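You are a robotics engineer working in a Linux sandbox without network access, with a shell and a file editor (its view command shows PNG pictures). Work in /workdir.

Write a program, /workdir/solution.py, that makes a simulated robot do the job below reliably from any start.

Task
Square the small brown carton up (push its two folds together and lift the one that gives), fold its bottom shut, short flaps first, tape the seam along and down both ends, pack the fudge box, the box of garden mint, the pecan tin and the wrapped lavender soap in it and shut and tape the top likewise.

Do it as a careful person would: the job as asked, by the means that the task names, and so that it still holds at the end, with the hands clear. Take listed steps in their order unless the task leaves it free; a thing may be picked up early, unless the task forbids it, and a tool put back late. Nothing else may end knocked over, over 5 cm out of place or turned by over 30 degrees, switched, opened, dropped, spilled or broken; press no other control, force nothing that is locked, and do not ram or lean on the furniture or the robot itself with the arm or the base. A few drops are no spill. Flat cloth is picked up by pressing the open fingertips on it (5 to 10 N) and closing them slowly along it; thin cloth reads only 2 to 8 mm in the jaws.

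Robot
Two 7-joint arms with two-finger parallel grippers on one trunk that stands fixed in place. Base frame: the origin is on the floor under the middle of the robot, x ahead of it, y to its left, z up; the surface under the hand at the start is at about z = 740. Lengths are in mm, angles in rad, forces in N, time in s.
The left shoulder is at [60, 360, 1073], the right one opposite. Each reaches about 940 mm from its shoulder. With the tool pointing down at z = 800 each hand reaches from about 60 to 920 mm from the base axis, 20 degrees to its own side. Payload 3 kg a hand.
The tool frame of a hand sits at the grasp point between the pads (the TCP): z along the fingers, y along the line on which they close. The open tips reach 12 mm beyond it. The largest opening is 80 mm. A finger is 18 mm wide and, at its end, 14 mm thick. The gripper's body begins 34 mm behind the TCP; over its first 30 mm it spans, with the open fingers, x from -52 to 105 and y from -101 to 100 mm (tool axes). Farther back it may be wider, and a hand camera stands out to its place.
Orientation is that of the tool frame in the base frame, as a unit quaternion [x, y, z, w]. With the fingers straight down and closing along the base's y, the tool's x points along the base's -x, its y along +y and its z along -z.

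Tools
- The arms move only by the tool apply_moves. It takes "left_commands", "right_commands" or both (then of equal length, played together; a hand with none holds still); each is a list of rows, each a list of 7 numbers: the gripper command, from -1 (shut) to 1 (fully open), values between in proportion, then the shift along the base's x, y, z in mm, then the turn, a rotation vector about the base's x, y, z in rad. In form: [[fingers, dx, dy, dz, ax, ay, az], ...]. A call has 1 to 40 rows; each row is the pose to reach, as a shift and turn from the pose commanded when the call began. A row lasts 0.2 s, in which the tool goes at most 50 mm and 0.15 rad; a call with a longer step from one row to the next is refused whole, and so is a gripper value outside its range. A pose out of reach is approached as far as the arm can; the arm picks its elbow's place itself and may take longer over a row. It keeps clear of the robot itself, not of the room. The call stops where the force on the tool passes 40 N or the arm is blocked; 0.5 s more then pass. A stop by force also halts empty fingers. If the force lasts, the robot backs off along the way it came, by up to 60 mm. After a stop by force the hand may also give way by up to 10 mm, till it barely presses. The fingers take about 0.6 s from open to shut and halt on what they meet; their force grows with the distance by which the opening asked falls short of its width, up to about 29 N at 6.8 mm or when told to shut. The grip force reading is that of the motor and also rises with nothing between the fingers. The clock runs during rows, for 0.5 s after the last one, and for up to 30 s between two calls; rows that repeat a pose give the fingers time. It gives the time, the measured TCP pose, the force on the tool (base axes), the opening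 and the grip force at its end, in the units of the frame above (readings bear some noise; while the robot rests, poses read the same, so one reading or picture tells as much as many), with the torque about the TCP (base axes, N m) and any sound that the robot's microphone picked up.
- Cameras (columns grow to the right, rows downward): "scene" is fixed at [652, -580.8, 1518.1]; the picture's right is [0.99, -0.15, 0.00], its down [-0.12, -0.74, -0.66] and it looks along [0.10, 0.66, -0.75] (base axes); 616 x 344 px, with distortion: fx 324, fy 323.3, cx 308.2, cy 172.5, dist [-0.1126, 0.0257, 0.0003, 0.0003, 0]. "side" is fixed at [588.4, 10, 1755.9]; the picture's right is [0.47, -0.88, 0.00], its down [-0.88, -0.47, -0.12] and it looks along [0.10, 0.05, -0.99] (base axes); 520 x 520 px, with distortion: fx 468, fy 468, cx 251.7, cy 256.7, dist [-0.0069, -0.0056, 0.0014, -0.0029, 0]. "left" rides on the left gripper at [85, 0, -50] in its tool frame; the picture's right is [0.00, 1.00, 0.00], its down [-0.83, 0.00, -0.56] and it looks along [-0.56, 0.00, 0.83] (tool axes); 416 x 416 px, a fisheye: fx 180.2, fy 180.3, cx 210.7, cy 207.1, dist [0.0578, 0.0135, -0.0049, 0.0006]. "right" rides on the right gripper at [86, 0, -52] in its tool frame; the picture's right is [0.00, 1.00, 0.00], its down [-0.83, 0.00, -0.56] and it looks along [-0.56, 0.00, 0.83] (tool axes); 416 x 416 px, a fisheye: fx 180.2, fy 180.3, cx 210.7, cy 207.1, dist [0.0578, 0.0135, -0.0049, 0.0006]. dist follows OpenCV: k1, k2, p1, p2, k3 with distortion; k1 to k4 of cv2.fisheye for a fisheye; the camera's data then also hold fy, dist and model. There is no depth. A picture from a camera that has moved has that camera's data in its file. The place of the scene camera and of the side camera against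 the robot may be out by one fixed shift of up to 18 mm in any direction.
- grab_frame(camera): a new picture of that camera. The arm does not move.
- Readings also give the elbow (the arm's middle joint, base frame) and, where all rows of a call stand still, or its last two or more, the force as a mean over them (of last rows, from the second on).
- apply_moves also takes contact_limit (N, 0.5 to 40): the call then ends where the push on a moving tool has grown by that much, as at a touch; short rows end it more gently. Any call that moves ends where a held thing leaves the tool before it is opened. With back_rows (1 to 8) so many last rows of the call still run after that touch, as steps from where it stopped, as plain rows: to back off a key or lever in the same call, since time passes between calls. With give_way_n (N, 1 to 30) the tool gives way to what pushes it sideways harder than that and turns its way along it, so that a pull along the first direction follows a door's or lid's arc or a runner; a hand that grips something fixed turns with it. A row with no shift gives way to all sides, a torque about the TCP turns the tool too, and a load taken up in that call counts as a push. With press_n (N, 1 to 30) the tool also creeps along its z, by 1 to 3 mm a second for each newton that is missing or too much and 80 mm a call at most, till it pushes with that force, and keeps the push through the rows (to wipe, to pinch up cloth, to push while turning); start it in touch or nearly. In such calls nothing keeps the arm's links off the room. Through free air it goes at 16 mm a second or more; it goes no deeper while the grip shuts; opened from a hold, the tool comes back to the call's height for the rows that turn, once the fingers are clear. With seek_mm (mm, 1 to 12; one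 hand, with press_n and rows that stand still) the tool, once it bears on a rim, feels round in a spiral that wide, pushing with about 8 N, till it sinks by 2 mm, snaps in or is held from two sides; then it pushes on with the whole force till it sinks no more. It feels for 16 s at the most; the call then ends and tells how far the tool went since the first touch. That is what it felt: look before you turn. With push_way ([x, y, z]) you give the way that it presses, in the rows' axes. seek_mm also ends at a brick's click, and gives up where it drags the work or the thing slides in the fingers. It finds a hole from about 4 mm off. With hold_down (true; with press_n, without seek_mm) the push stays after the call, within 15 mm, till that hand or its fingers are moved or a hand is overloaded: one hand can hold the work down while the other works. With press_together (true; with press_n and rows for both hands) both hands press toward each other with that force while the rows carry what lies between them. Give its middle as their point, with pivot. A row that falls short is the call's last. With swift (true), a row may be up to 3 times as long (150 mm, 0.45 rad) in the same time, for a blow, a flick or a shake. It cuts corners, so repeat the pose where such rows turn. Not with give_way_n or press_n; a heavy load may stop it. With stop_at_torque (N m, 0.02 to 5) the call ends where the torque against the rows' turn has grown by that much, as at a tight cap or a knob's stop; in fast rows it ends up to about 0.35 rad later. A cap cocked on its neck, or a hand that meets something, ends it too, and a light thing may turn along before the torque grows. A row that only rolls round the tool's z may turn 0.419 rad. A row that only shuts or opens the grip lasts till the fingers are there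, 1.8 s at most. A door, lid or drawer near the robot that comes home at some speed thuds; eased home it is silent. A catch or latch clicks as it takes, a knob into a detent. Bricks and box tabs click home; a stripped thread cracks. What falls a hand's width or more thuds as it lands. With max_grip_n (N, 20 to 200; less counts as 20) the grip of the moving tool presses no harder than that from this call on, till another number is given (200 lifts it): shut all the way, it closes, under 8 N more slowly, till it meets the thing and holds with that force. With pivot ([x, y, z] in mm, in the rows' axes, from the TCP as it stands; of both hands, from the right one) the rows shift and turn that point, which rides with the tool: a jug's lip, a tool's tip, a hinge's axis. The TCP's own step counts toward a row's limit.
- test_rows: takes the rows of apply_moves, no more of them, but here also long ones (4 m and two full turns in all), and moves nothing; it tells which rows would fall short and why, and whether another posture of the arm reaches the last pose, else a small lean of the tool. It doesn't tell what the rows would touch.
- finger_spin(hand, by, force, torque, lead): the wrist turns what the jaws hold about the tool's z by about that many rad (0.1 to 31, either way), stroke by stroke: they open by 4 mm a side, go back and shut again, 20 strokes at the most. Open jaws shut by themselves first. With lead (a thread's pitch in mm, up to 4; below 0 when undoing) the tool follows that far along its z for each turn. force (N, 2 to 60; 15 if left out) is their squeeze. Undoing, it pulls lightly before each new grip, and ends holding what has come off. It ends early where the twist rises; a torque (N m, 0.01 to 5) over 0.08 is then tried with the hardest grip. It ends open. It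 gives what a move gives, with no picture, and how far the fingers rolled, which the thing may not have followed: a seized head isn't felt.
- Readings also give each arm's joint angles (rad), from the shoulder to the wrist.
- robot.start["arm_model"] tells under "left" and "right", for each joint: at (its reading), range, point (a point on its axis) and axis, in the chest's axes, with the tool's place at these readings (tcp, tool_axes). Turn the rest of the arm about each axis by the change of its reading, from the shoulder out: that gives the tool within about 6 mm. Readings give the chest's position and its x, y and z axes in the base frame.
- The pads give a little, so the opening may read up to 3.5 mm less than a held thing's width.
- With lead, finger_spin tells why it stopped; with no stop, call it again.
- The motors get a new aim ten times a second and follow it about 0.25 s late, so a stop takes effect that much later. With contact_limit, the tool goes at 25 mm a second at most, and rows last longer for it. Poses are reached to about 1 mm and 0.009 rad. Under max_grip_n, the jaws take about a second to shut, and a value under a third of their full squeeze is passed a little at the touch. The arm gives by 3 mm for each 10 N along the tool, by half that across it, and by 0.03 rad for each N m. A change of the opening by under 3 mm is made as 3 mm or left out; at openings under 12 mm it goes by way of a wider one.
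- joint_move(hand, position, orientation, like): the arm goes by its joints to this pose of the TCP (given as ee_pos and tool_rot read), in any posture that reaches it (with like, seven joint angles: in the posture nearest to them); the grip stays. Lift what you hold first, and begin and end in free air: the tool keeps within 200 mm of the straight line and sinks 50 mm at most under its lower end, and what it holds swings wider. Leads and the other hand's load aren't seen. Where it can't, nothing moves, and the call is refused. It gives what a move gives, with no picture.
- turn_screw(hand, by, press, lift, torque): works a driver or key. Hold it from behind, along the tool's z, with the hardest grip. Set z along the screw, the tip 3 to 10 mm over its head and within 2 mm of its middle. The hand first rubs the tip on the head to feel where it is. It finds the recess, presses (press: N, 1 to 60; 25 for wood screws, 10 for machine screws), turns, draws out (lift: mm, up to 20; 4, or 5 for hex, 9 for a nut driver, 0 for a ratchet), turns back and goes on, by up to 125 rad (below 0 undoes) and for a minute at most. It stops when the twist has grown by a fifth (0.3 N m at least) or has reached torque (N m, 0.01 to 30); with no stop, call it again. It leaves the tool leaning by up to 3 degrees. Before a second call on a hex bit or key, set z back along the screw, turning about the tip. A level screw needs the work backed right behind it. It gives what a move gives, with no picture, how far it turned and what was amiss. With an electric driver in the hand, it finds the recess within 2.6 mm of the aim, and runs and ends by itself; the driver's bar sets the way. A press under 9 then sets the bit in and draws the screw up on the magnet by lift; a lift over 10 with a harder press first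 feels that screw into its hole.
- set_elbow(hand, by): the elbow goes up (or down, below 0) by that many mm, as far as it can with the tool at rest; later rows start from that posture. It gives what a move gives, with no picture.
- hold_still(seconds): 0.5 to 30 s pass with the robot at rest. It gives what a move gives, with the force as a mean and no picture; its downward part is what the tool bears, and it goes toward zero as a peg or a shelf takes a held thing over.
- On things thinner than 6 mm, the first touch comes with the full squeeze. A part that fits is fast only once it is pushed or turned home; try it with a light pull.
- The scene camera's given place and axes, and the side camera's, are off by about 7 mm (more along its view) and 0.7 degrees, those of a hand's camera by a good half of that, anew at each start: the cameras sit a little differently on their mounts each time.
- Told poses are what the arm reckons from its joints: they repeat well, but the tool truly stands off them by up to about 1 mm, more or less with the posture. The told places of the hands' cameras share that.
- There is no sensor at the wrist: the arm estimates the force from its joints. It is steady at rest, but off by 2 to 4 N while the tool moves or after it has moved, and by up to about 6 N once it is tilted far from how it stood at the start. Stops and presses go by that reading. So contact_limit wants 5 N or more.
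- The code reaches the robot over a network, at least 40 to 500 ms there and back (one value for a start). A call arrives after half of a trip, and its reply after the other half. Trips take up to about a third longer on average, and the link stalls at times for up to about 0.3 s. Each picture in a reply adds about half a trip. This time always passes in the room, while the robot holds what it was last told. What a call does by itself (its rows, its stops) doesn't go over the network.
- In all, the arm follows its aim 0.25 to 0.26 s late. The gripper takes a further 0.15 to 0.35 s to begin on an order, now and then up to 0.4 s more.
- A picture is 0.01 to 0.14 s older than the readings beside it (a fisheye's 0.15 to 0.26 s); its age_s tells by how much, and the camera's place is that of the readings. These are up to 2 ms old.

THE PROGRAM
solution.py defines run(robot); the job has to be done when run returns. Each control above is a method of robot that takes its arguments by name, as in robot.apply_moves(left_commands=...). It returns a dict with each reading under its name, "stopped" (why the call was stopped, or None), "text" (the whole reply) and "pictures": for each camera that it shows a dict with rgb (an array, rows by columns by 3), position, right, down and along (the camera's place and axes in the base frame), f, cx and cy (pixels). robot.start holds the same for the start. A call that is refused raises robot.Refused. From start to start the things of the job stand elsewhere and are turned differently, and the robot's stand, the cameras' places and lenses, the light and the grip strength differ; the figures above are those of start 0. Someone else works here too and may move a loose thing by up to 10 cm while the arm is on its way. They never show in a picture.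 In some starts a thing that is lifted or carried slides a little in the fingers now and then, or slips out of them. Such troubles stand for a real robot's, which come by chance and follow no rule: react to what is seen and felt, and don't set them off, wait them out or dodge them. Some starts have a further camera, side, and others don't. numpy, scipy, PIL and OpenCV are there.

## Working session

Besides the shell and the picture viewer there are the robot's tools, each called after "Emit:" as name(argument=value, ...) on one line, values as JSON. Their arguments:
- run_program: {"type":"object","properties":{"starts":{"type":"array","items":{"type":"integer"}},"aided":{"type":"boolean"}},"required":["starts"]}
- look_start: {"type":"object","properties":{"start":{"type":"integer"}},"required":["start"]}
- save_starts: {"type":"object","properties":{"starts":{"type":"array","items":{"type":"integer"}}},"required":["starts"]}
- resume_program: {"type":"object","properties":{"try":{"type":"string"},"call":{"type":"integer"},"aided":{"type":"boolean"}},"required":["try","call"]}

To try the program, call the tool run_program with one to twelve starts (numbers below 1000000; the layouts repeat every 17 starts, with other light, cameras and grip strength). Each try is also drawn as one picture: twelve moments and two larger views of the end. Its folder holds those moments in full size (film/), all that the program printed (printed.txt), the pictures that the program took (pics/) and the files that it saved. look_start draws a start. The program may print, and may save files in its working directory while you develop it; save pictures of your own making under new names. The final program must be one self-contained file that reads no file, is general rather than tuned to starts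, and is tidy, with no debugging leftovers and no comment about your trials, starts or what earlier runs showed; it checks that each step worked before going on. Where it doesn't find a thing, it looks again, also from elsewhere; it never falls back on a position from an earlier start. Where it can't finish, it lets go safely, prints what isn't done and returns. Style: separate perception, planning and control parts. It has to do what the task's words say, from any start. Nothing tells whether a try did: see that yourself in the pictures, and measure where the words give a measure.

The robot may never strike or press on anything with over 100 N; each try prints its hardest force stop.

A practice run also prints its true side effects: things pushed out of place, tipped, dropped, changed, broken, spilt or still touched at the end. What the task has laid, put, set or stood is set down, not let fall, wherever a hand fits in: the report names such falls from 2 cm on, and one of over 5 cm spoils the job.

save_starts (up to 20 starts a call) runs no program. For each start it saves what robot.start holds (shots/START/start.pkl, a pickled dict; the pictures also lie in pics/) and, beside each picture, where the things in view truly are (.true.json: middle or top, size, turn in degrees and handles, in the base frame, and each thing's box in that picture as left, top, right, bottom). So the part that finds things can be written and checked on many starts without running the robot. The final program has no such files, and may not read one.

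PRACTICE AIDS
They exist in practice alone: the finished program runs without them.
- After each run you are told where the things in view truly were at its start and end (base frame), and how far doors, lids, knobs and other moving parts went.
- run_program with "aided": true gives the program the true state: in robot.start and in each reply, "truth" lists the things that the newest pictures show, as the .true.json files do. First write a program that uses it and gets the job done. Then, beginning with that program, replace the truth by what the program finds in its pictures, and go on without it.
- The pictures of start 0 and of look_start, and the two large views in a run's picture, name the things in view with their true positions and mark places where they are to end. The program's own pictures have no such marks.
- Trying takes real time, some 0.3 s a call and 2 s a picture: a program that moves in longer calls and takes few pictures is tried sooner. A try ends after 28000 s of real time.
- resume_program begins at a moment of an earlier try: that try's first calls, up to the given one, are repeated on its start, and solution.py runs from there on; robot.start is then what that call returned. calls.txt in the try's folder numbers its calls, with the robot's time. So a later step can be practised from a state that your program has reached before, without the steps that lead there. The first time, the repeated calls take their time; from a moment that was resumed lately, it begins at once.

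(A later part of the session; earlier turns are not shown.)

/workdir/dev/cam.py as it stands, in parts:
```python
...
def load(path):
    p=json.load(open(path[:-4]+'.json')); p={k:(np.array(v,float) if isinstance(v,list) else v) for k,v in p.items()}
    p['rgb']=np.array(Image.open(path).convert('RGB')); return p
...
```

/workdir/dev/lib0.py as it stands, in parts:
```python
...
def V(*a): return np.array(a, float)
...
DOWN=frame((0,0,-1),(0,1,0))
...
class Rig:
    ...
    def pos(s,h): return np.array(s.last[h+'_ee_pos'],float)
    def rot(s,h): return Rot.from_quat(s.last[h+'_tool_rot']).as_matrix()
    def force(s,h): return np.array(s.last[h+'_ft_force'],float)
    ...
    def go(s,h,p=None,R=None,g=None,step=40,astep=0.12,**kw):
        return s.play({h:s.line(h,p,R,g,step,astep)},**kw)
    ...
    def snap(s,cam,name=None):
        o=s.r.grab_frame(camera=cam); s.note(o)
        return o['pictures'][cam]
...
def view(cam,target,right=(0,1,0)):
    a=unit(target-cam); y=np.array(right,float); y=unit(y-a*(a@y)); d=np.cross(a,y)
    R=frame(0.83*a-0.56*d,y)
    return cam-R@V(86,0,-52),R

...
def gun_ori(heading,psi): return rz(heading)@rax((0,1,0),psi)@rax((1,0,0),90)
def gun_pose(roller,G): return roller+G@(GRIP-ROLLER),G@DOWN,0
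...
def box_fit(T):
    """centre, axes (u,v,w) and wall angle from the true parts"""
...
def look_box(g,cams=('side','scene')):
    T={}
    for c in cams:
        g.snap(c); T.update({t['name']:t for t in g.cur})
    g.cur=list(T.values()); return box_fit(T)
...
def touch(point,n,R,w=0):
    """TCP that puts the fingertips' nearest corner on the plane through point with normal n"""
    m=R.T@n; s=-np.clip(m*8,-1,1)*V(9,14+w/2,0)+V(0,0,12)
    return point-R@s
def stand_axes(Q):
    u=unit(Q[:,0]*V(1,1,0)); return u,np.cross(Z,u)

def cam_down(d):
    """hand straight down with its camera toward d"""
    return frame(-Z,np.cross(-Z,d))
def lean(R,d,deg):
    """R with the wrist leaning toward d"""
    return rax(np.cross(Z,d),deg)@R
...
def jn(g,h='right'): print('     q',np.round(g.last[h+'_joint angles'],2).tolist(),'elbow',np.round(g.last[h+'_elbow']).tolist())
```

```bash
cd /workdir; ls runs/044_start8/pics runs/044_start8/film; ls v | tail -30; tail -30 runs/044_start8/calls.txt; cat shots/8/pics/000_side.true.json | python3 -c "
import json,sys
d=json.load(sys.stdin)
for t in (d if isinstance(d,list) else d['things']): print(t)
"
```

```text
runs/044_start8/film:
00_279s.png
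01_294s.png
02_310s.png
03_327s.png
04_344s.png
05_363s.png
06_385s.png
07_385s.png
08_405s.png
09_412s.png
10_418s.png
11_424s.png

runs/044_start8/pics:
216_left.json
216_left.png
217_scene.json
217_scene.png
218_side.json
218_side.png
225_left.json
225_left.png
236_scene.json
236_scene.png
240_side.json
240_side.png
241_scene.json
241_scene.png
243_left.json
243_left.png
245_side.json
245_side.png
1.png
2.png
3.png
4.png
5.png
6.png
a.png
b.png
c.png
s1.png
s2.png
s3.png
176 384.7 s apply_moves
177 384.8 s grab_frame
178 385.0 s grab_frame
179 385.1 s grab_frame
180 386.0 s apply_moves
181 392.4 s apply_moves
182 393.4 s apply_moves
183 394.8 s apply_moves
184 396.9 s apply_moves
185 399.1 s apply_moves
186 399.1 s grab_frame
187 401.1 s apply_moves
188 402.9 s apply_moves
189 404.1 s apply_moves
190 405.3 s apply_moves
191 406.3 s apply_moves
192 407.4 s apply_moves
193 408.4 s apply_moves
194 409.6 s apply_moves
195 411.4 s apply_moves
196 411.5 s grab_frame
197 413.0 s apply_moves
198 416.4 s apply_moves
199 417.6 s apply_moves
200 417.7 s grab_frame
201 417.9 s grab_frame
202 420.9 s apply_moves
203 421.1 s grab_frame
204 423.8 s apply_moves
205 423.8 s grab_frame
{'name': 'small brown carton', 'centre': [624.0, -102.0, 742.0], 'size': [210.0, 101.0, 4.0], 'yaw': -88.0, 'tilt': 0, 'foot_top_z': [740.0, 743.0]}
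{'name': 'fudge box', 'centre': [643.0, 136.0, 760.0], 'size': [78.0, 50.0, 32.0], 'yaw': 53.0, 'tilt': 0, 'foot_top_z': [744.0, 776.0], 'box': [287, 315, 316, 356]}
{'name': 'small brown carton inside', 'top': [579.0, -103.0, 818.0], 'size': [198.0, 138.0], 'yaw': -88.0}
{'name': 'box of garden mint', 'centre': [564.0, 197.0, 764.0], 'size': [72.0, 48.0, 40.0], 'yaw': 53.0, 'tilt': 0, 'foot_top_z': [744.0, 784.0], 'box': [334, 314, 365, 352]}
{'name': 'pecan tin', 'centre': [702.0, 213.0, 763.0], 'size': [55.0, 55.0, 38.0], 'yaw': 53.0, 'tilt': 0, 'foot_top_z': [744.0, 782.0], 'box': [290, 370, 320, 399]}
{'name': 'wrapped lavender soap', 'centre': [626.0, 271.0, 757.0], 'size': [50.0, 74.0, 26.0], 'yaw': 53.0, 'tilt': 0, 'foot_top_z': [744.0, 770.0], 'box': [331, 368, 371, 395]}
{'name': 'small brown carton front bottom flap', 'centre': [535.0, -104.0, 742.0], 'handles': [[504.0, -71.0, 742.0]], 'moves': 'turns', 'axis': [-0.03, 1.0, 0.0], 'pivot': [573.0, -103.0, 742.0], 'now': 0.0, 'shut_open': [90.0, 0.0], 'box': [240, 198, 308, 267]}
{'name': 'small brown carton left bottom flap', 'centre': [538.0, -74.0, 748.0], 'handles': [[509.0, -98.0, 749.0]], 'moves': 'turns', 'axis': [0.03, -1.0, 0.03], 'pivot': [576.0, -73.0, 748.0], 'now': 0.0, 'shut_open': [90.0, 0.0], 'box': [239, 200, 307, 268]}
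{'name': 'small brown carton back bottom flap', 'centre': [539.0, -254.0, 751.0], 'handles': [[510.0, -288.0, 751.0]], 'moves': 'turns', 'axis': [0.03, -1.0, 0.0], 'pivot': [577.0, -253.0, 751.0], 'now': 0.0, 'shut_open': [90.0, 0.0], 'box': [182, 138, 264, 218]}
{'name': 'wooden gift tray', 'centre': [631.0, 202.0, 745.0], 'size': [200.0, 210.0, 10.0], 'yaw': 53.0, 'tilt': 0, 'foot_top_z': [740.0, 750.0], 'box': [273, 307, 381, 410]}
{'name': 'small brown carton left wall', 'centre': [623.0, -71.0, 748.0], 'moves': 'turns', 'axis': [-1.0, -0.03, 0.0], 'pivot': [625.0, -146.0, 749.0], 'now': 2.0, 'shut_open': [90.0, 0.0], 'box': [207, 220, 284, 296]}
{'name': 'small brown carton back wall', 'centre': [628.0, -251.0, 751.0], 'moves': 'turns', 'axis': [-1.0, -0.03, 0.0], 'pivot': [630.0, -356.0, 749.0], 'now': 178.0, 'shut_open': [90.0, 0.0], 'box': [147, 156, 240, 247]}
{'name': 'small brown carton right bottom flap', 'centre': [543.0, -284.0, 744.0], 'handles': [[513.0, -261.0, 744.0]], 'moves': 'turns', 'axis': [-0.03, 1.0, -0.03], 'pivot': [582.0, -283.0, 744.0], 'now': -0.0, 'shut_open': [90.0, 0.0]}
{'name': 'small brown carton right wall', 'centre': [628.0, -282.0, 744.0], 'moves': 'turns', 'axis': [-1.0, -0.03, 0.0], 'pivot': [626.0, -206.0, 743.0], 'now': 2.0, 'shut_open': [90.0, 0.0]}
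{'name': 'small brown carton left top flap', 'centre': [708.0, -69.0, 748.0], 'handles': [[737.0, -68.0, 748.0]], 'moves': 'turns', 'axis': [-0.03, 1.0, -0.03], 'pivot': [669.0, -70.0, 748.0], 'now': 0.0, 'shut_open': [90.0, 0.0], 'box': [181, 247, 250, 318]}
{'name': 'small brown carton front top flap', 'centre': [712.0, -99.0, 742.0], 'handles': [[742.0, -98.0, 742.0]], 'moves': 'turns', 'axis': [0.03, -1.0, 0.0], 'pivot': [674.0, -100.0, 742.0], 'now': 0.0, 'shut_open': [90.0, 0.0], 'box': [163, 247, 247, 320]}
```

View /workdir/runs/044_start8/film.png

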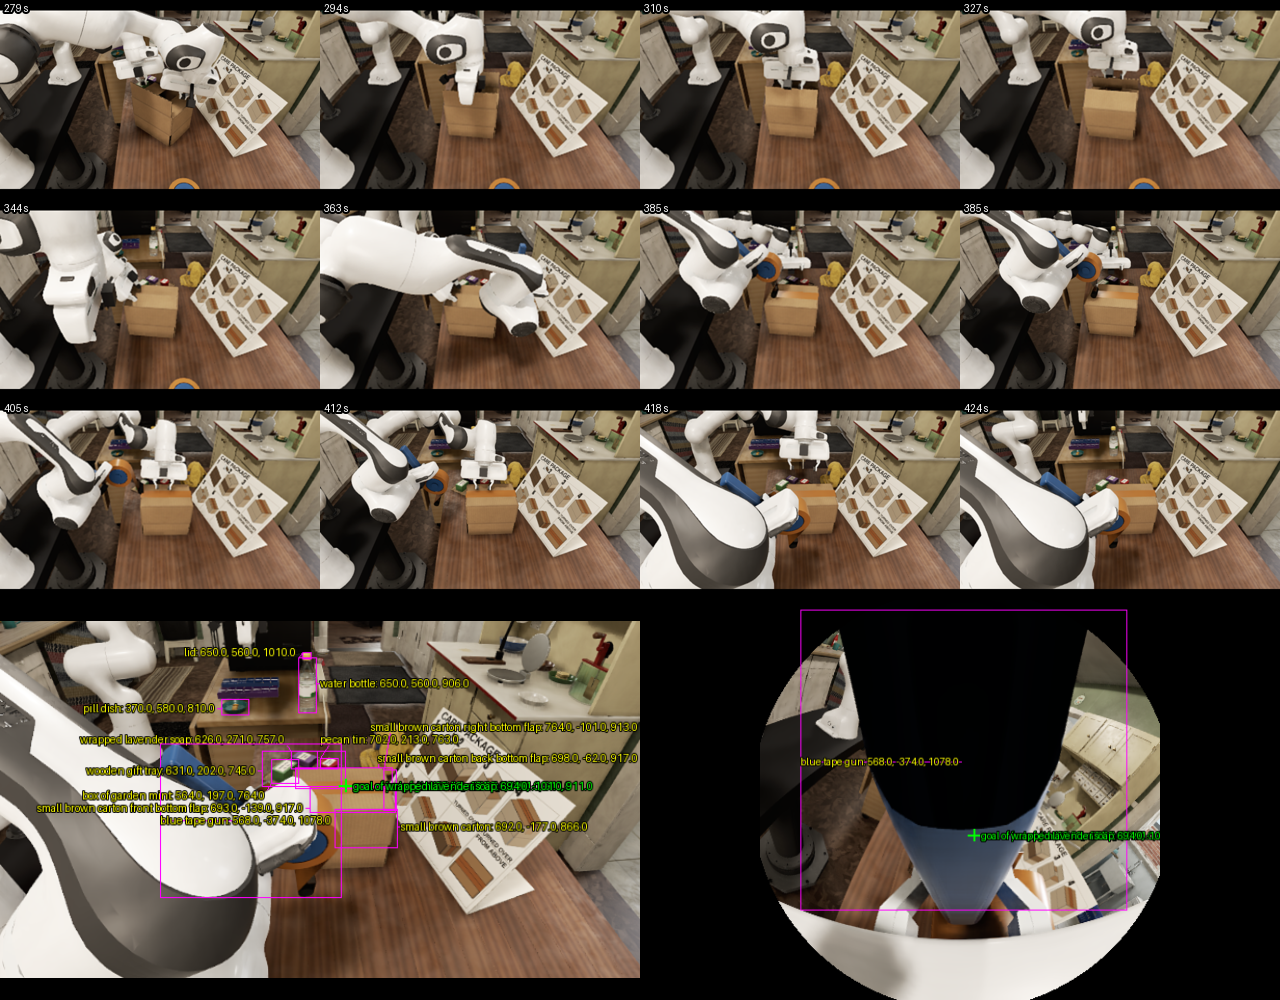

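```bash
cd /workdir; cat dev/up.py dev/mont.py; R=runs/044_start8/pics; python3 dev/up.py a 3 $R/243_left.png 60 60 360 340; python3 dev/up.py b 5 $R/236_scene.png 150 60 440 270;python3 dev/up.py c 3 $R/225_left.png 60 60 360 340; ls v
```

```text
import sys
from PIL import Image
# usage: up.py out scale in [crop l t r b]
out=sys.argv[1]; s=float(sys.argv[2]); im=Image.open(sys.argv[3])
if len(sys.argv)>4: im=im.crop(tuple(int(a) for a in sys.argv[4:8]))
im.resize((int(im.width*s),int(im.height*s)),Image.LANCZOS).save(out)
import sys
from PIL import Image, ImageDraw
# mont.py out cols scale files...
out=sys.argv[1]; cols=int(sys.argv[2]); s=float(sys.argv[3]); fs=sys.argv[4:]
ims=[Image.open(f).convert('RGB') for f in fs]
ims=[i.resize((int(i.width*s),int(i.height*s)),Image.LANCZOS) for i in ims]
w=max(i.width for i in ims);h=max(i.height for i in ims)
rows=(len(ims)+cols-1)//cols
M=Image.new('RGB',(w*cols,h*rows))
for k,i in enumerate(ims):
    d=ImageDraw.Draw(i); t=fs[k][-32:]; d.rectangle((0,0,6*len(t)+2,11),fill=(0,0,0)); d.text((1,0),t,fill=(255,255,0))
    M.paste(i,((k%cols)*w,(k//cols)*h))
M.save(out)
1.png
2.png
3.png
4.png
5.png
6.png
a.png
b.png
c.png
s1.png
s2.png
s3.pngTraceback (most recent call last):
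    format = EXTENSION[ext]
             ~~~~~~~~~^^^^^
KeyError: ''

The above exception was the direct cause of the following exception:

Traceback (most recent call last):
  File "/workdir/dev/up.py", line 6, in <module>
    im.resize((int(im.width*s),int(im.height*s)),Image.LANCZOS).save(out)
    ~~~~~~~~~~~~~~~~~~~~~~~~~~~~~~~~~~~~~~~~~~~~~~~~~~~~~~~~~~~~~~~~^^^^^
ValueError: unknown file extension: 
Traceback (most recent call last):
KeyError: ''

The above exception was the direct cause of the following exception:

Traceback (most recent call last):
  File "/workdir/dev/up.py", line 6, in <module>
    im.resize((int(im.width*s),int(im.height*s)),Image.LANCZOS).save(out)
    ~~~~~~~~~~~~~~~~~~~~~~~~~~~~~~~~~~~~~~~~~~~~~~~~~~~~~~~~~~~~~~~~^^^^^
ValueError: unknown file extension: 
Traceback (most recent call last):
KeyError: ''

The above exception was the direct cause of the following exception:

Traceback (most recent call last):
  File "/workdir/dev/up.py", line 6, in <module>
    im.resize((int(im.width*s),int(im.height*s)),Image.LANCZOS).save(out)
    ~~~~~~~~~~~~~~~~~~~~~~~~~~~~~~~~~~~~~~~~~~~~~~~~~~~~~~~~~~~~~~~~^^^^^
ValueError: unknown file extension: 
```

```bash
cd /workdir; R=runs/044_start8/pics; python3 dev/up.py v/a.png 2.5 $R/243_left.png 60 60 360 340; python3 dev/up.py v/b.png 3 $R/236_scene.png 150 60 440 270;python3 dev/up.py v/c.png 2.5 $R/225_left.png 60 60 360 340; python3 dev/up.py v/d.png 5 $R/245_side.png 160 180 320 320; python3 dev/mont.py v/1.png 2 1 v/a.png v/b.png v/c.png v/d.png
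```

```text
(no output)
```

View /workdir/v/1.png

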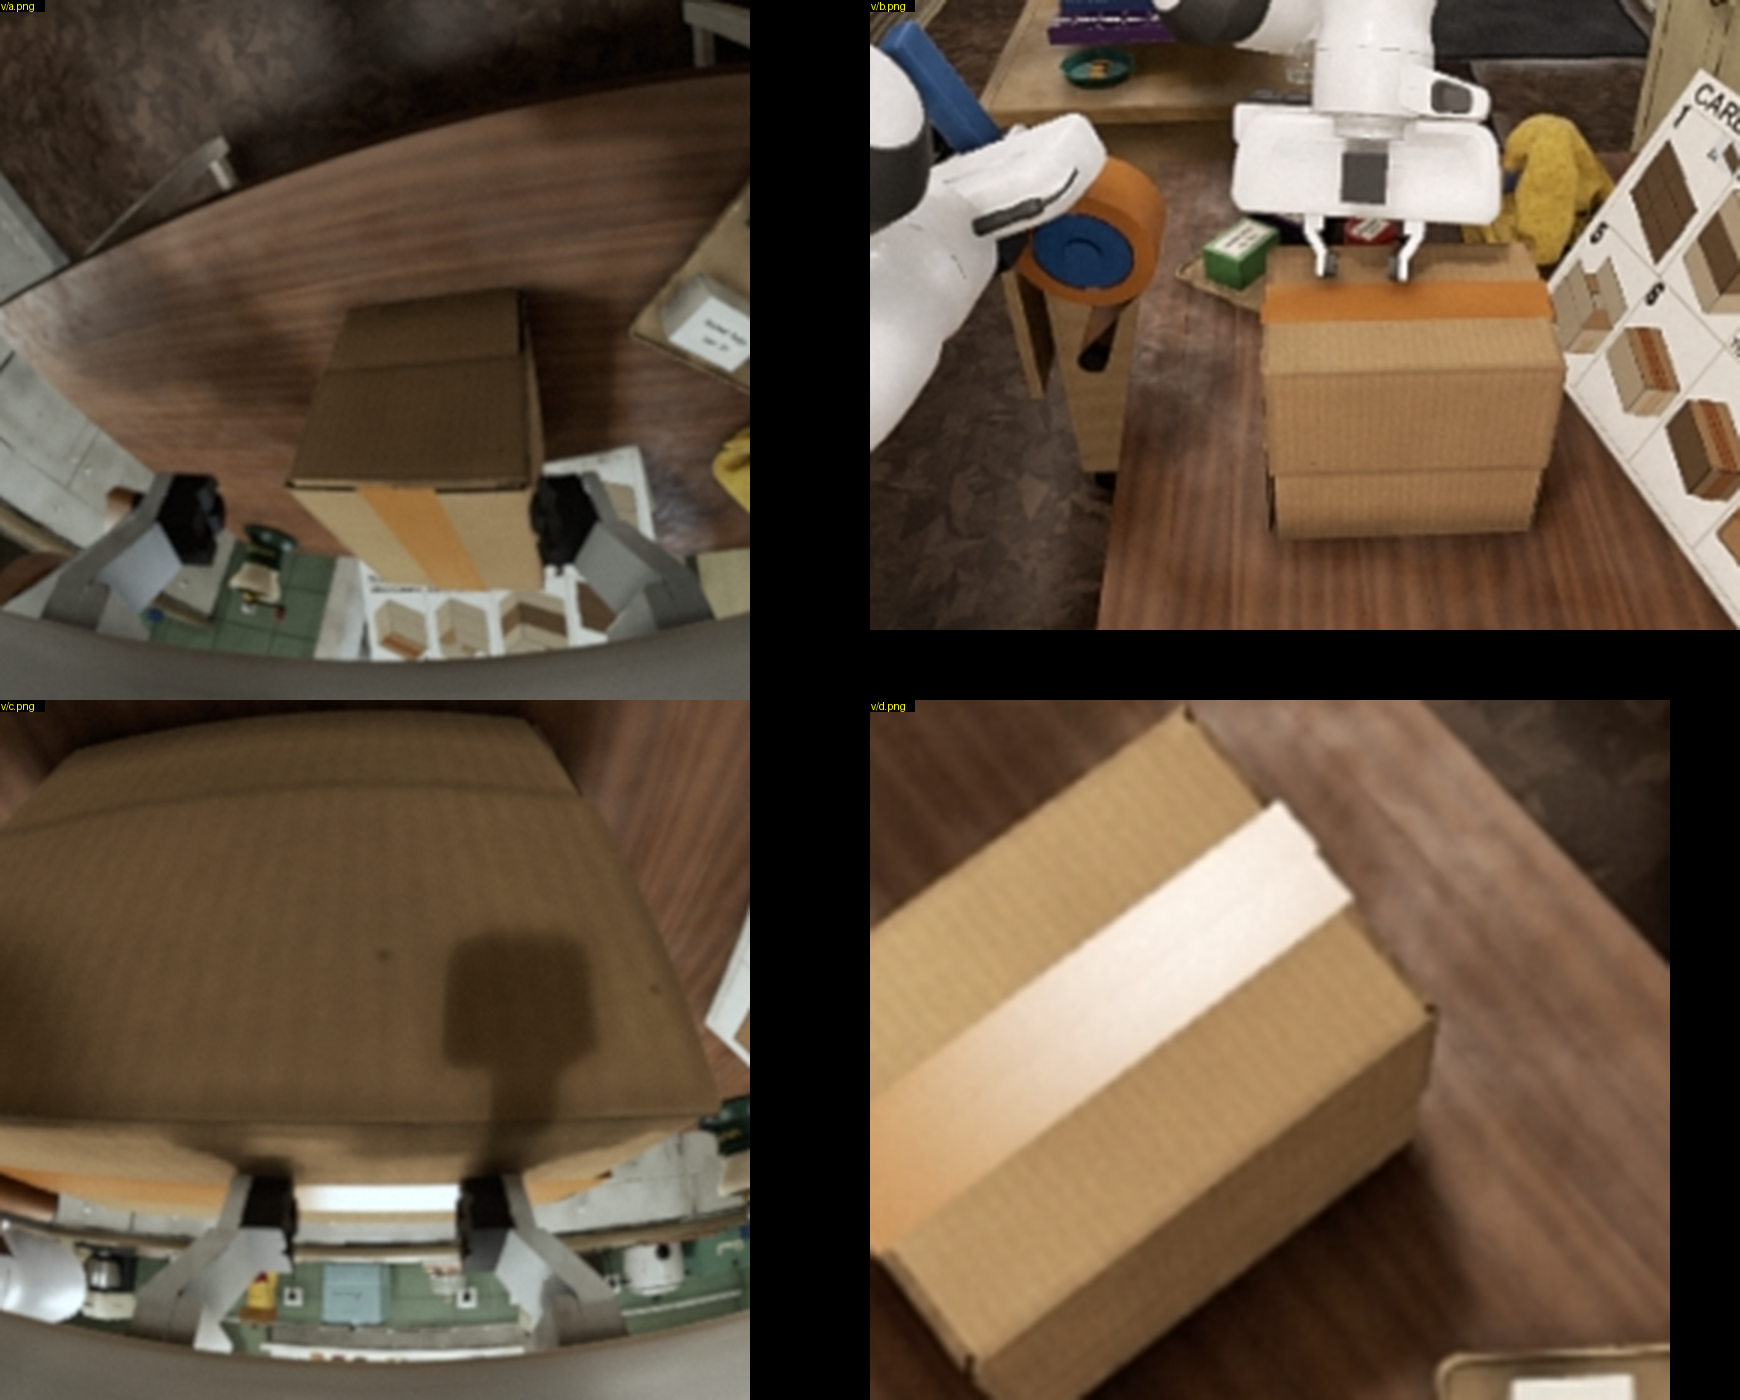

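```bash
cd /workdir; cat > dev/e10.py <<'EOF'
def gp(g,tag,cam='side'):
    g.snap(cam); t=[t for t in g.cur if t['name']=='blue tape gun']
    R=g.rot('right'); p=g.pos('right'); b=box_fit({t['name']:t for t in g.cur})
    s='gun? '
    if t:
        t=t[0]; c=V(*t['centre']); h=V(*t['handles'][0]); d=R.T@(c-h); s='c%s rel%.0f '%(np.round(R.T@(c-p)),math.degrees(math.atan2(d[1],-d[0])))
    print(tag,s,'box',np.round(b[0][:2]) if b else '?','F',np.round(g.force('right')),'Tz %.2f'%(R[:,2]@g.last['right_torque']),'w',g.last['right_gripper_width'],'L',np.round(g.force('left')))
def run(robot):
    g=Rig(robot); g.g['right']=0
    c,Q,th=look_box(g,('left','scene','side')); u,v=stand_axes(Q); hd=math.degrees(math.atan2(u[1],u[0]))
    top=c+Z*52.25
    def at(a,z,psi): return gun_pose(top+u*a+Z*z,gun_ori(hd,psi))
    g.go('right',*at(-90,8,55)); gp(g,'start')
    R=lean(cam_down(v),v,30); p=touch(top+u*40+v*55,Z,R,0)
    g.go('left',p+Z*60+v*60,R,40); g.go('left',p+Z*15); g.go('left',p-Z*7,step=5); gp(g,'hold')
    for a in (-115,-135,-155,-175):
        g.go('right',*at(a,12,55),step=5); gp(g,'a%d'%a)
    g.snap('scene')
    for ph in (15,30,45,60,75,90):
        t=math.radians(ph); r=67+ph/15*2
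        g.go('right',*at(-108.5-r*math.cos(t)-12*math.sin(t),-r*math.sin(t)+12*math.cos(t),max(0,55-ph)),step=5); gp(g,'ph%d'%ph); 
        if ph in(45,90): g.snap('scene')
    jn(g)
    g.go('right',*at(-116,-80,0),step=5); gp(g,'press');g.snap('scene')
    g.go('right',*at(-116,-95,0),step=5); gp(g,'down');g.snap('scene')
    g.go('right',*at(-146,-95,0),step=5); gp(g,'off');g.snap('scene')
    g.go('left',g.p['left']+Z*100,g=80)
    g.go('left',*view(top-u*200+Z*20+v*160,top-u*108-Z*30,-u)); g.snap('left')
EOF
cat dev/lib0.py dev/e10.py > solution.py
```

```text
(no output)
```

Emit:
resume_program(try="043_start8", call=176, aided=true)

```text
start 8: the program ran to its end; ended at 434 s after 44 calls; force stops 0; side effects: cp gun is still touched; picture: runs/045_start8/film.png
truly, at the start (base frame, mm): small brown carton middle [624.0, -102.0, 742.0], turned -88.0 degrees; fudge box middle [643.0, 136.0, 760.0], turned 53.0 degrees; small brown carton inside top [579.0, -103.0, 818.0], turned -88.0 degrees; box of garden mint middle [564.0, 197.0, 764.0], turned 53.0 degrees; pecan tin middle [702.0, 213.0, 763.0], turned 53.0 degrees; wrapped lavender soap middle [626.0, 271.0, 757.0], turned 53.0 degrees; small brown carton front bottom flap middle [535.0, -104.0, 742.0], turned to 0.0 degrees (shut 90.0, open 0.0); small brown carton left bottom flap middle [538.0, -74.0, 748.0], turned to 0.0 degrees (shut 90.0, open 0.0); small brown carton back bottom flap middle [539.0, -254.0, 751.0], turned to 0.0 degrees (shut 90.0, open 0.0); wooden gift tray middle [631.0, 202.0, 745.0], turned 53.0 degrees; small brown carton left wall middle [623.0, -71.0, 748.0], turned to 2.0 degrees (shut 90.0, open 0.0); small brown carton back wall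 middle [628.0, -251.0, 751.0], turned to 178.0 degrees (shut 90.0, open 0.0); small brown carton right bottom flap middle [543.0, -284.0, 744.0], turned to -0.0 degrees (shut 90.0, open 0.0); small brown carton right wall middle [628.0, -282.0, 744.0], turned to 2.0 degrees (shut 90.0, open 0.0); small brown carton left top flap middle [708.0, -69.0, 748.0], turned to 0.0 degrees (shut 90.0, open 0.0); small brown carton front top flap middle [712.0, -99.0, 742.0], turned to 0.0 degrees (shut 90.0, open 0.0)
truly, at the end (base frame, mm): small brown carton middle [605.0, -185.0, 866.0], turned -6.0 degrees; fudge box middle [643.0, 136.0, 760.0], turned 53.0 degrees; small brown carton inside top [613.0, -109.0, 911.0], turned -6.0 degrees; box of garden mint middle [564.0, 197.0, 764.0], turned 53.0 degrees; pecan tin middle [702.0, 213.0, 763.0], turned 53.0 degrees; wrapped lavender soap middle [626.0, 271.0, 757.0], turned 53.0 degrees; blue tape gun middle [339.0, -57.0, 869.0], turned -11.0 degrees; small brown carton left wall middle [508.0, -98.0, 866.0], turned to 88.9 degrees (shut 90.0, open 0.0); small brown carton left bottom flap middle [546.0, -103.0, 913.0], turned to 90.0 degrees (shut 90.0, open 0.0); small brown carton left top flap middle [509.0, -98.0, 782.0], turned to 1.4 degrees (shut 90.0, open 0.0); small brown carton back wall middle [623.0, -33.0, 866.0], turned to 91.1 degrees (shut 90.0, open 0.0); small brown carton back bottom flap middle [620.0, -71.0, 917.0], turned to 90.3 degrees (shut 90.0, open 0.0); small brown carton back top flap middle [623.0, -33.0, 778.0], turned to 0.8 degrees (shut 90.0, open 0.0); small brown carton front bottom flap middle [609.0, -147.0, 917.0], turned to 90.2 degrees (shut 90.0, open 0.0); small brown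 carton right bottom flap middle [683.0, -115.0, 913.0], turned to 90.0 degrees (shut 90.0, open 0.0); small brown carton front top flap middle [605.0, -184.0, 778.0], turned to 1.4 degrees (shut 90.0, open 0.0)
truly, parts that move: small brown carton front bottom flap turns from 90 (shut) to 0 (open) degrees: 0 at the start, 0 to 90.3 on the way, 90.2 at the end; small brown carton left bottom flap turns from 90 (shut) to 0 (open) degrees: 0 at the start, 0 to 90 on the way, 90 at the end; small brown carton back bottom flap turns from 90 (shut) to 0 (open) degrees: 0 at the start, 0 to 90.3 on the way, 90.3 at the end; small brown carton left wall turns from 90 (shut) to 0 (open) degrees: 2 at the start, 2 to 88.9 on the way, 88.9 at the end; small brown carton back wall turns from 90 (shut) to 0 (open) degrees: 178 at the start, 91.1 to 178 on the way, 91.1 at the end; small brown carton right bottom flap turns from 90 (shut) to 0 (open) degrees: -0 at the start, -0 to 90 on the way, 90 at the end; small brown carton right wall turns from 90 (shut) to 0 (open) degrees: 2 at the start, 2 to 88.9 on the way, 88.9 at the end; small brown carton left top flap turns from 90 (shut) to 0 (open) degrees: 0 at the start, 0 to 1.4 on the way, 1.4 at the end
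start c[-33.  19.  -1.] rel15  box [ 618. -103.] F [ 1. -2. 11.] Tz -0.42 w 23.1 L [-1. -4. -1.]
hold c[-32.  20.  -2.] rel15  box [ 618. -104.] F [ 3. -2.  6.] Tz -0.53 w 23.5 L [-2.  1. 15.]
    heard: rip
a-115 c[-35.  17.  -2.] rel9  box [ 618. -104.] F [ 2. -1. -3.] Tz 0.44 w 22.4 L [-3.  0. 15.]
a-135 c[-35.  17.  -2.] rel9  box [ 618. -104.] F [ 2. -1. -1.] Tz 0.51 w 22.4 L [-2. -1. 14.]
a-155 c[-34.  17.  -1.] rel10  box [ 618. -104.] F [ 2. -2. -1.] Tz 0.56 w 22.4 L [-2. -0. 15.]
a-175 c[-34.  17.  -1.] rel10  box [ 618. -104.] F [ 2. -2. -3.] Tz 0.40 w 22.4 L [-2. -1. 14.]
ph15 c[-35.  17.  -1.] rel9  box [ 618. -104.] F [ 1. -2. -2.] Tz 0.53 w 22.4 L [-2. -0. 15.]
ph30 c[-34.  16.  -1.] rel8  box [ 618. -104.] F [ 3. -2. -3.] Tz 0.36 w 22.4 L [-2.  0. 15.]
ph45 c[-35.  17.  -2.] rel9  box [ 618. -104.] F [ 3. -2. -2.] Tz 0.57 w 22.4 L [-1. -0. 14.]
ph60 c[-34.  17.  -1.] rel9  box [ 618. -104.] F [ 2. -1. -3.] Tz 0.51 w 22.4 L [-2. -0. 14.]
ph75 c[-34.  17.  -1.] rel9  box [ 618. -104.] F [ 2. -1. -3.] Tz 0.60 w 22.4 L [-2.  0. 14.]
ph90 c[-34.  16.  -1.] rel9  box [ 618. -104.] F [-1. -0. -2.] Tz 0.60 w 22.4 L [-1. -0. 14.]
     q [0.49, 0.35, -0.07, 2.82, 2.15, 1.61, -1.56] elbow [226.0, -278.0, 1342.0]
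press c[-35.  17.  -1.] rel9  box [ 621. -104.] F [-6.  0. -2.] Tz 0.83 w 22.4 L [ 3. -2. 13.]
    heard: snap
down c[-34.  17.  -1.] rel9  box [ 621. -104.] F [-4.  0. -2.] Tz 0.76 w 22.4 L [ 3. -2. 13.]
off c[-35.  17.  -1.] rel9  box [ 621. -104.] F [ 3. -1. -3.] Tz 0.36 w 22.4 L [ 3. -2. 13.]
```

```bash
cd /workdir; R=runs/045_start8/pics; ls $R/*scene.png $R/*left.png; i=0; for f in $(ls $R/*scene.png | tail -6); do python3 dev/up.py v/s$i.png 3 $f 160 70 400 260; i=$((i+1)); done; python3 dev/mont.py v/1.png 3 0.8 v/s0.png v/s1.png v/s2.png v/s3.png v/s4.png v/s5.png;  python3 dev/up.py v/2.png 2 $(ls $R/*left.png | tail -1)
```

```text
runs/045_start8/pics/216_left.png
runs/045_start8/pics/217_scene.png
runs/045_start8/pics/233_scene.png
runs/045_start8/pics/240_scene.png
runs/045_start8/pics/247_scene.png
runs/045_start8/pics/250_scene.png
runs/045_start8/pics/253_scene.png
runs/045_start8/pics/256_scene.png
runs/045_start8/pics/259_left.png
```

View /workdir/v/1.png

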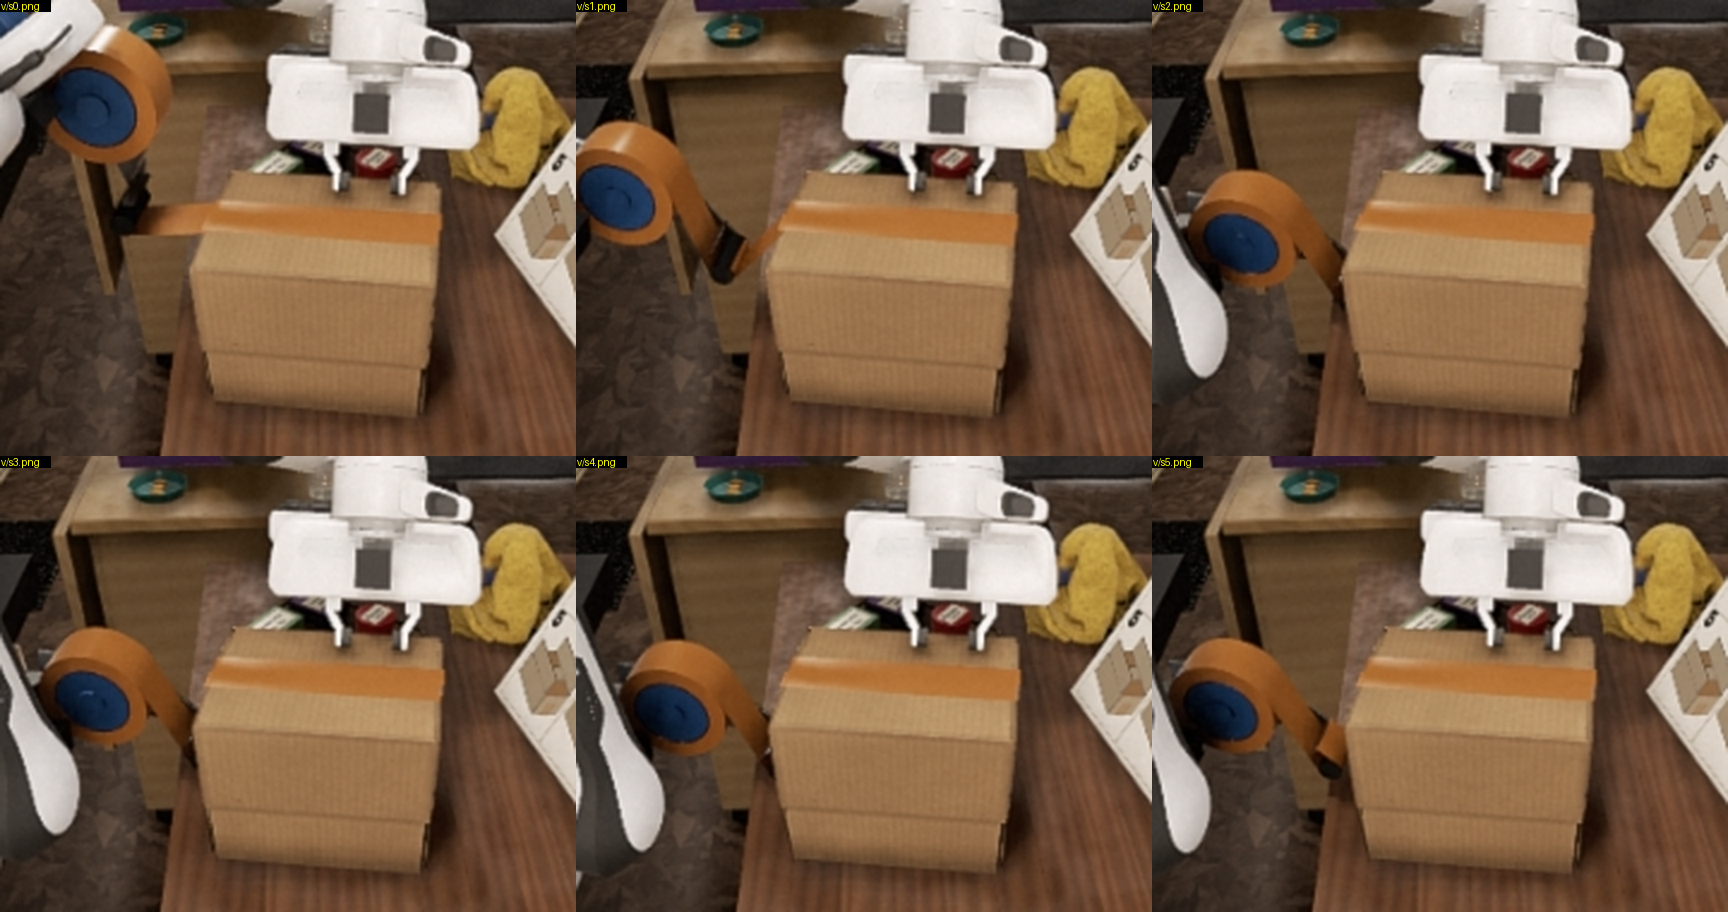

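View /workdir/v/2.png

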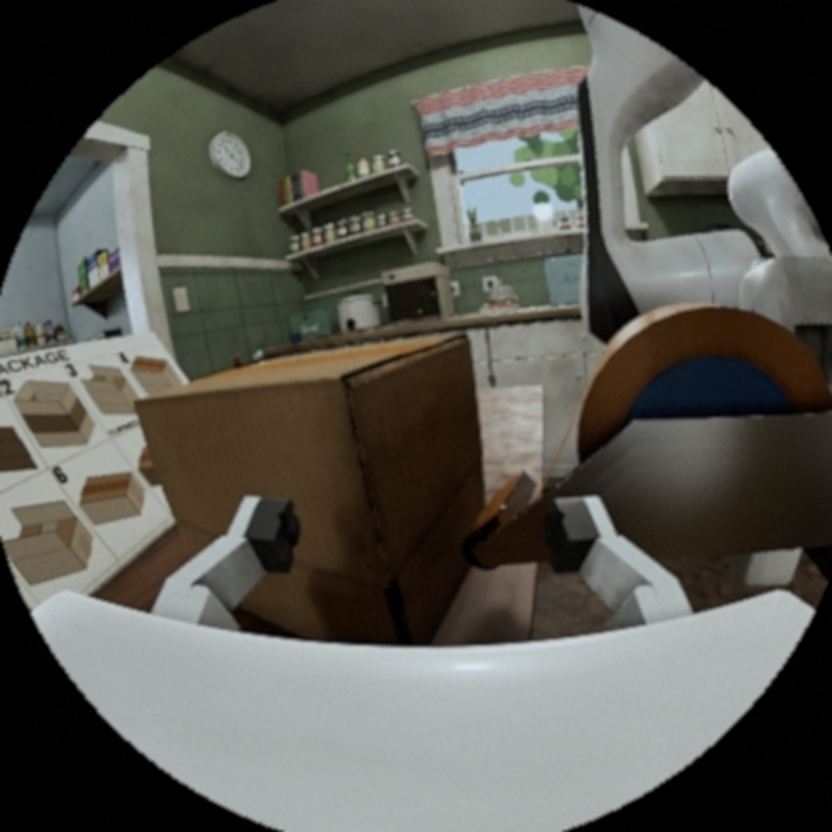

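```bash
cd /workdir; R=runs/045_start8/pics; python3 - <<'EOF'
from PIL import Image
import numpy as np
im=Image.open('/workdir/runs/045_start8/pics/259_left.png').crop((140,150,340,330))
a=np.array(im.convert('RGB')).astype(float)/255
a=np.clip(a*2.5,0,1)**0.8
Image.fromarray((a*255).astype('uint8')).resize((1200,1080),Image.LANCZOS).save('/workdir/v/2.png')
EOF
```

```text
(no output)
```

View /workdir/v/2.png

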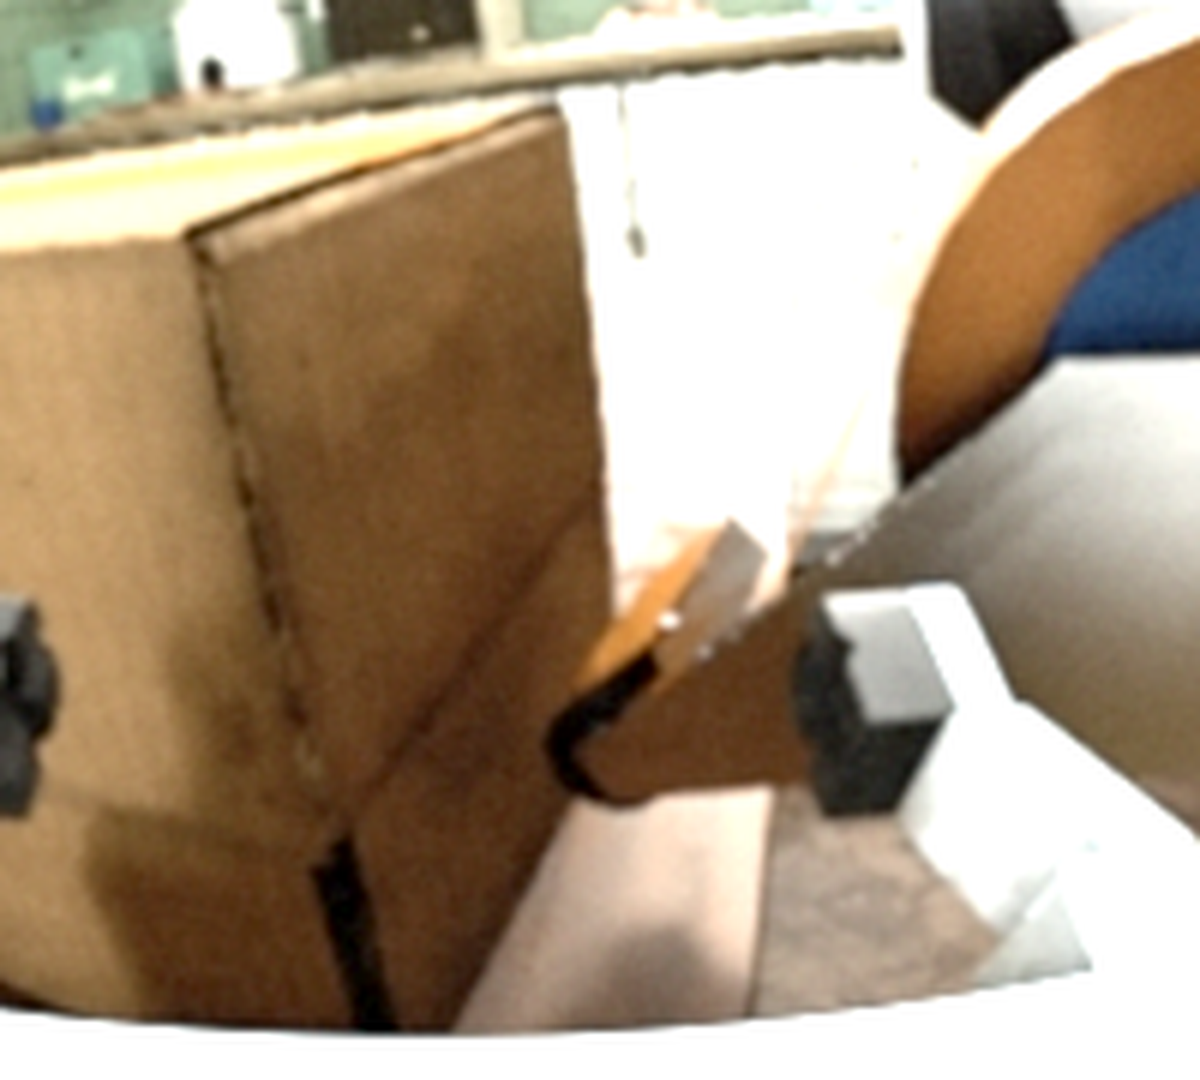

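```bash
cd /workdir; python3 - <<'EOF'
s=open('dev/e10.py').read()
open('dev/lib0.py','a').write('\n'+s[:s.index('def run')])
EOF
cat > dev/e10.py <<'EOF'
def run(robot):
    g=Rig(robot); g.g['right']=0
    c,Q,th=look_box(g,('left','scene','side')); u,v=stand_axes(Q); hd=math.degrees(math.atan2(u[1],u[0]))
    top=c+Z*52.25
    def at(a,z,psi): return gun_pose(top+u*a+Z*z,gun_ori(hd,psi))
    g.go('right',*at(-90,8,55)); gp(g,'start')
    R=lean(cam_down(v),v,30); p=touch(top+u*0+v*55,Z,R,0)
    g.go('left',p+Z*60+v*60,R,40); g.go('left',p+Z*15); g.go('left',p-Z*9,step=5); gp(g,'hold')
    g.go('right',*at(-108,10,55),step=5)
    g.go('right',*at(-125,10,30),step=5); gp(g,'off')
    g.go('right',*at(-126,-12,-20),step=5); gp(g,'turn'); jn(g)
    g.go('right',*at(-114,-12,-20),step=3); gp(g,'press')
    for z in (-25,-40,-55): g.go('right',*at(-114,z,-20),step=5); gp(g,'z%d'%z)
    for k,psi in enumerate((-10,0,10,20,30)):
        g.go('right',*at(-114,-55-k*4,psi),step=5);  print('pitched'); g.go('right',*at(-114,-59-k*4,psi),step=5); gp(g,'psi%d'%psi)
    g.go('right',*at(-150,-75,30),step=5); gp(g,'off');g.snap('scene')
    g.go('right',*at(-220,100,50)); g.go('right',*gun_pose(V(600,-380,950),gun_ori(0,55)))
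    g.go('left',g.p['left']+Z*100,g=80)
    g.go('left',*view(top-u*260+Z*60+v*40,top-u*108-Z*30,v)); g.snap('left')
    g.go('left',top+Z*200+v*100,DOWN)
    g.go('left',*view(top+u*190+Z*110+v*60,top+u*108-Z*10,-v)); g.snap('left')
EOF
cat dev/lib0.py dev/e10.py > solution.py
```

```text
(no output)
```

Emit:
resume_program(try="043_start8", call=176, aided=true)

```text
start 8: the program ran to its end; ended at 450 s after 48 calls; force stops 0; side effects: cp gun is still touched; picture: runs/046_start8/film.png
truly, at the start (base frame, mm): small brown carton middle [624.0, -102.0, 742.0], turned -88.0 degrees; fudge box middle [643.0, 136.0, 760.0], turned 53.0 degrees; small brown carton inside top [579.0, -103.0, 818.0], turned -88.0 degrees; box of garden mint middle [564.0, 197.0, 764.0], turned 53.0 degrees; pecan tin middle [702.0, 213.0, 763.0], turned 53.0 degrees; wrapped lavender soap middle [626.0, 271.0, 757.0], turned 53.0 degrees; small brown carton front bottom flap middle [535.0, -104.0, 742.0], turned to 0.0 degrees (shut 90.0, open 0.0); small brown carton left bottom flap middle [538.0, -74.0, 748.0], turned to 0.0 degrees (shut 90.0, open 0.0); small brown carton back bottom flap middle [539.0, -254.0, 751.0], turned to 0.0 degrees (shut 90.0, open 0.0); wooden gift tray middle [631.0, 202.0, 745.0], turned 53.0 degrees; small brown carton left wall middle [623.0, -71.0, 748.0], turned to 2.0 degrees (shut 90.0, open 0.0); small brown carton back wall middle [628.0, -251.0, 751.0], turned to 178.0 degrees (shut 90.0, open 0.0); small brown carton right bottom flap middle [543.0, -284.0, 744.0], turned to -0.0 degrees (shut 90.0, open 0.0); small brown carton right wall middle [628.0, -282.0, 744.0], turned to 2.0 degrees (shut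 90.0, open 0.0); small brown carton left top flap middle [708.0, -69.0, 748.0], turned to 0.0 degrees (shut 90.0, open 0.0); small brown carton front top flap middle [712.0, -99.0, 742.0], turned to 0.0 degrees (shut 90.0, open 0.0)
truly, at the end (base frame, mm): small brown carton middle [608.0, -179.0, 866.0], turned -9.0 degrees; fudge box middle [643.0, 136.0, 760.0], turned 53.0 degrees; small brown carton inside top [619.0, -103.0, 911.0], turned -9.0 degrees; box of garden mint middle [564.0, 197.0, 764.0], turned 53.0 degrees; pecan tin middle [702.0, 213.0, 763.0], turned 53.0 degrees; wrapped lavender soap middle [626.0, 271.0, 757.0], turned 53.0 degrees; blue tape gun middle [559.0, -379.0, 1090.0], turned -2.0 degrees; small brown carton right bottom flap middle [688.0, -113.0, 913.0], turned to 90.0 degrees (shut 90.0, open 0.0); small brown carton right wall middle [726.0, -119.0, 866.0], turned to 89.0 degrees (shut 90.0, open 0.0); small brown carton back bottom flap middle [627.0, -65.0, 917.0], turned to 90.3 degrees (shut 90.0, open 0.0); small brown carton front bottom flap middle [613.0, -141.0, 917.0], turned to 90.2 degrees (shut 90.0, open 0.0); small brown carton back wall middle [633.0, -27.0, 866.0], turned to 91.0 degrees (shut 90.0, open 0.0); small brown carton left bottom flap middle [552.0, -93.0, 913.0], turned to 90.0 degrees (shut 90.0, open 0.0); small brown carton right top flap middle [726.0, -119.0, 782.0], turned to -0.0 degrees (shut 90.0, open 0.0); small brown carton back top flap middle [633.0, -28.0, 778.0], turned to 1.2 degrees (shut 90.0, open 0.0); small brown carton front top flap middle [608.0, -178.0, 778.0], turned to 1.3 degrees (shut 90.0, open 0.0)
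truly, parts that move: small brown carton front bottom flap turns from 90 (shut) to 0 (open) degrees: 0 at the start, 0 to 90.3 on the way, 90.2 at the end; small brown carton left bottom flap turns from 90 (shut) to 0 (open) degrees: 0 at the start, 0 to 90 on the way, 90 at the end; small brown carton back bottom flap turns from 90 (shut) to 0 (open) degrees: 0 at the start, 0 to 90.3 on the way, 90.3 at the end; small brown carton left wall turns from 90 (shut) to 0 (open) degrees: 2 at the start, 2 to 89 on the way, 89 at the end; small brown carton back wall turns from 90 (shut) to 0 (open) degrees: 178 at the start, 91 to 178 on the way, 91 at the end; small brown carton right bottom flap turns from 90 (shut) to 0 (open) degrees: -0 at the start, -0 to 90 on the way, 90 at the end; small brown carton right wall turns from 90 (shut) to 0 (open) degrees: 2 at the start, 2 to 89 on the way, 89 at the end; small brown carton left top flap turns from 90 (shut) to 0 (open) degrees: 0 at the start, 0 to 0 on the way, 0 at the end
start c[-32.  20.  -2.] rel14  box [ 618. -103.] F [ 1. -3. 11.] Tz -0.44 w 23.1 L [-1. -4. -1.]
hold c[-33.  20.  -1.] rel15  box [ 618. -104.] F [ 2. -2.  6.] Tz -0.48 w 23.5 L [-2.  1. 19.]
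    heard: rip
off c[-35.  16.  -1.] rel8  box [ 618. -104.] F [ 3. -2. -3.] Tz 0.49 w 22.4 L [-5.  0. 19.]
    heard: rip
turn c[-35.  15.  -1.] rel6  box [ 621. -104.] F [ 2. -0. -2.] Tz 0.53 w 23.5 L [ 4. -2. 18.]
     q [-0.55, 0.52, 0.84, 2.81, 2.0, 1.24, -2.07] elbow [266.0, -414.0, 1321.0]
    heard: rip
press c[-33.  18.  -1.] rel11  box [ 622. -104.] F [-9. -0. -2.] Tz 0.24 w 22.1 L [ 6. -2. 17.]
    heard: rip
z-25 c[-32.  18.  -1.] rel11  box [ 622. -104.] F [-7.  0. -1.] Tz 0.07 w 22.1 L [ 6. -2. 17.]
    heard: rip
z-40 c[-32.  17.  -1.] rel10  box [ 622. -104.] F [-5.  1. -0.] Tz 0.07 w 22.1 L [ 6. -2. 17.]
z-55 c[-32.  18.  -1.] rel11  box [ 622. -104.] F [-6. -2. -1.] Tz 0.21 w 22.1 L [ 6. -2. 17.]
pitched
psi-10 c[-32.  18.  -1.] rel11  box [ 623. -104.] F [-4.  1. -2.] Tz 0.47 w 22.1 L [ 6. -2. 18.]
pitched
psi0 c[-32.  17.  -1.] rel11  box [ 623. -104.] F [-1. -1. -2.] Tz 0.69 w 22.1 L [ 5. -1. 18.]
pitched
psi10 c[-32.  17.  -1.] rel10  box [ 623. -104.] F [-0. -0. -2.] Tz 0.62 w 22.1 L [ 6. -2. 18.]
pitched
psi20 c[-32.  17.  -1.] rel10  box [ 622. -104.] F [ 2. -1. -2.] Tz 0.50 w 22.1 L [ 6. -1. 18.]
pitched
psi30 c[-33.  17.  -1.] rel10  box [ 622. -104.] F [ 2. -2. -2.] Tz 0.50 w 22.1 L [ 4.  0. 19.]
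off c[-32.  18.  -1.] rel11  box [ 622. -104.] F [ 3. -0. -3.] Tz 0.60 w 22.1 L [ 4. -1. 19.]
    heard: snap
```

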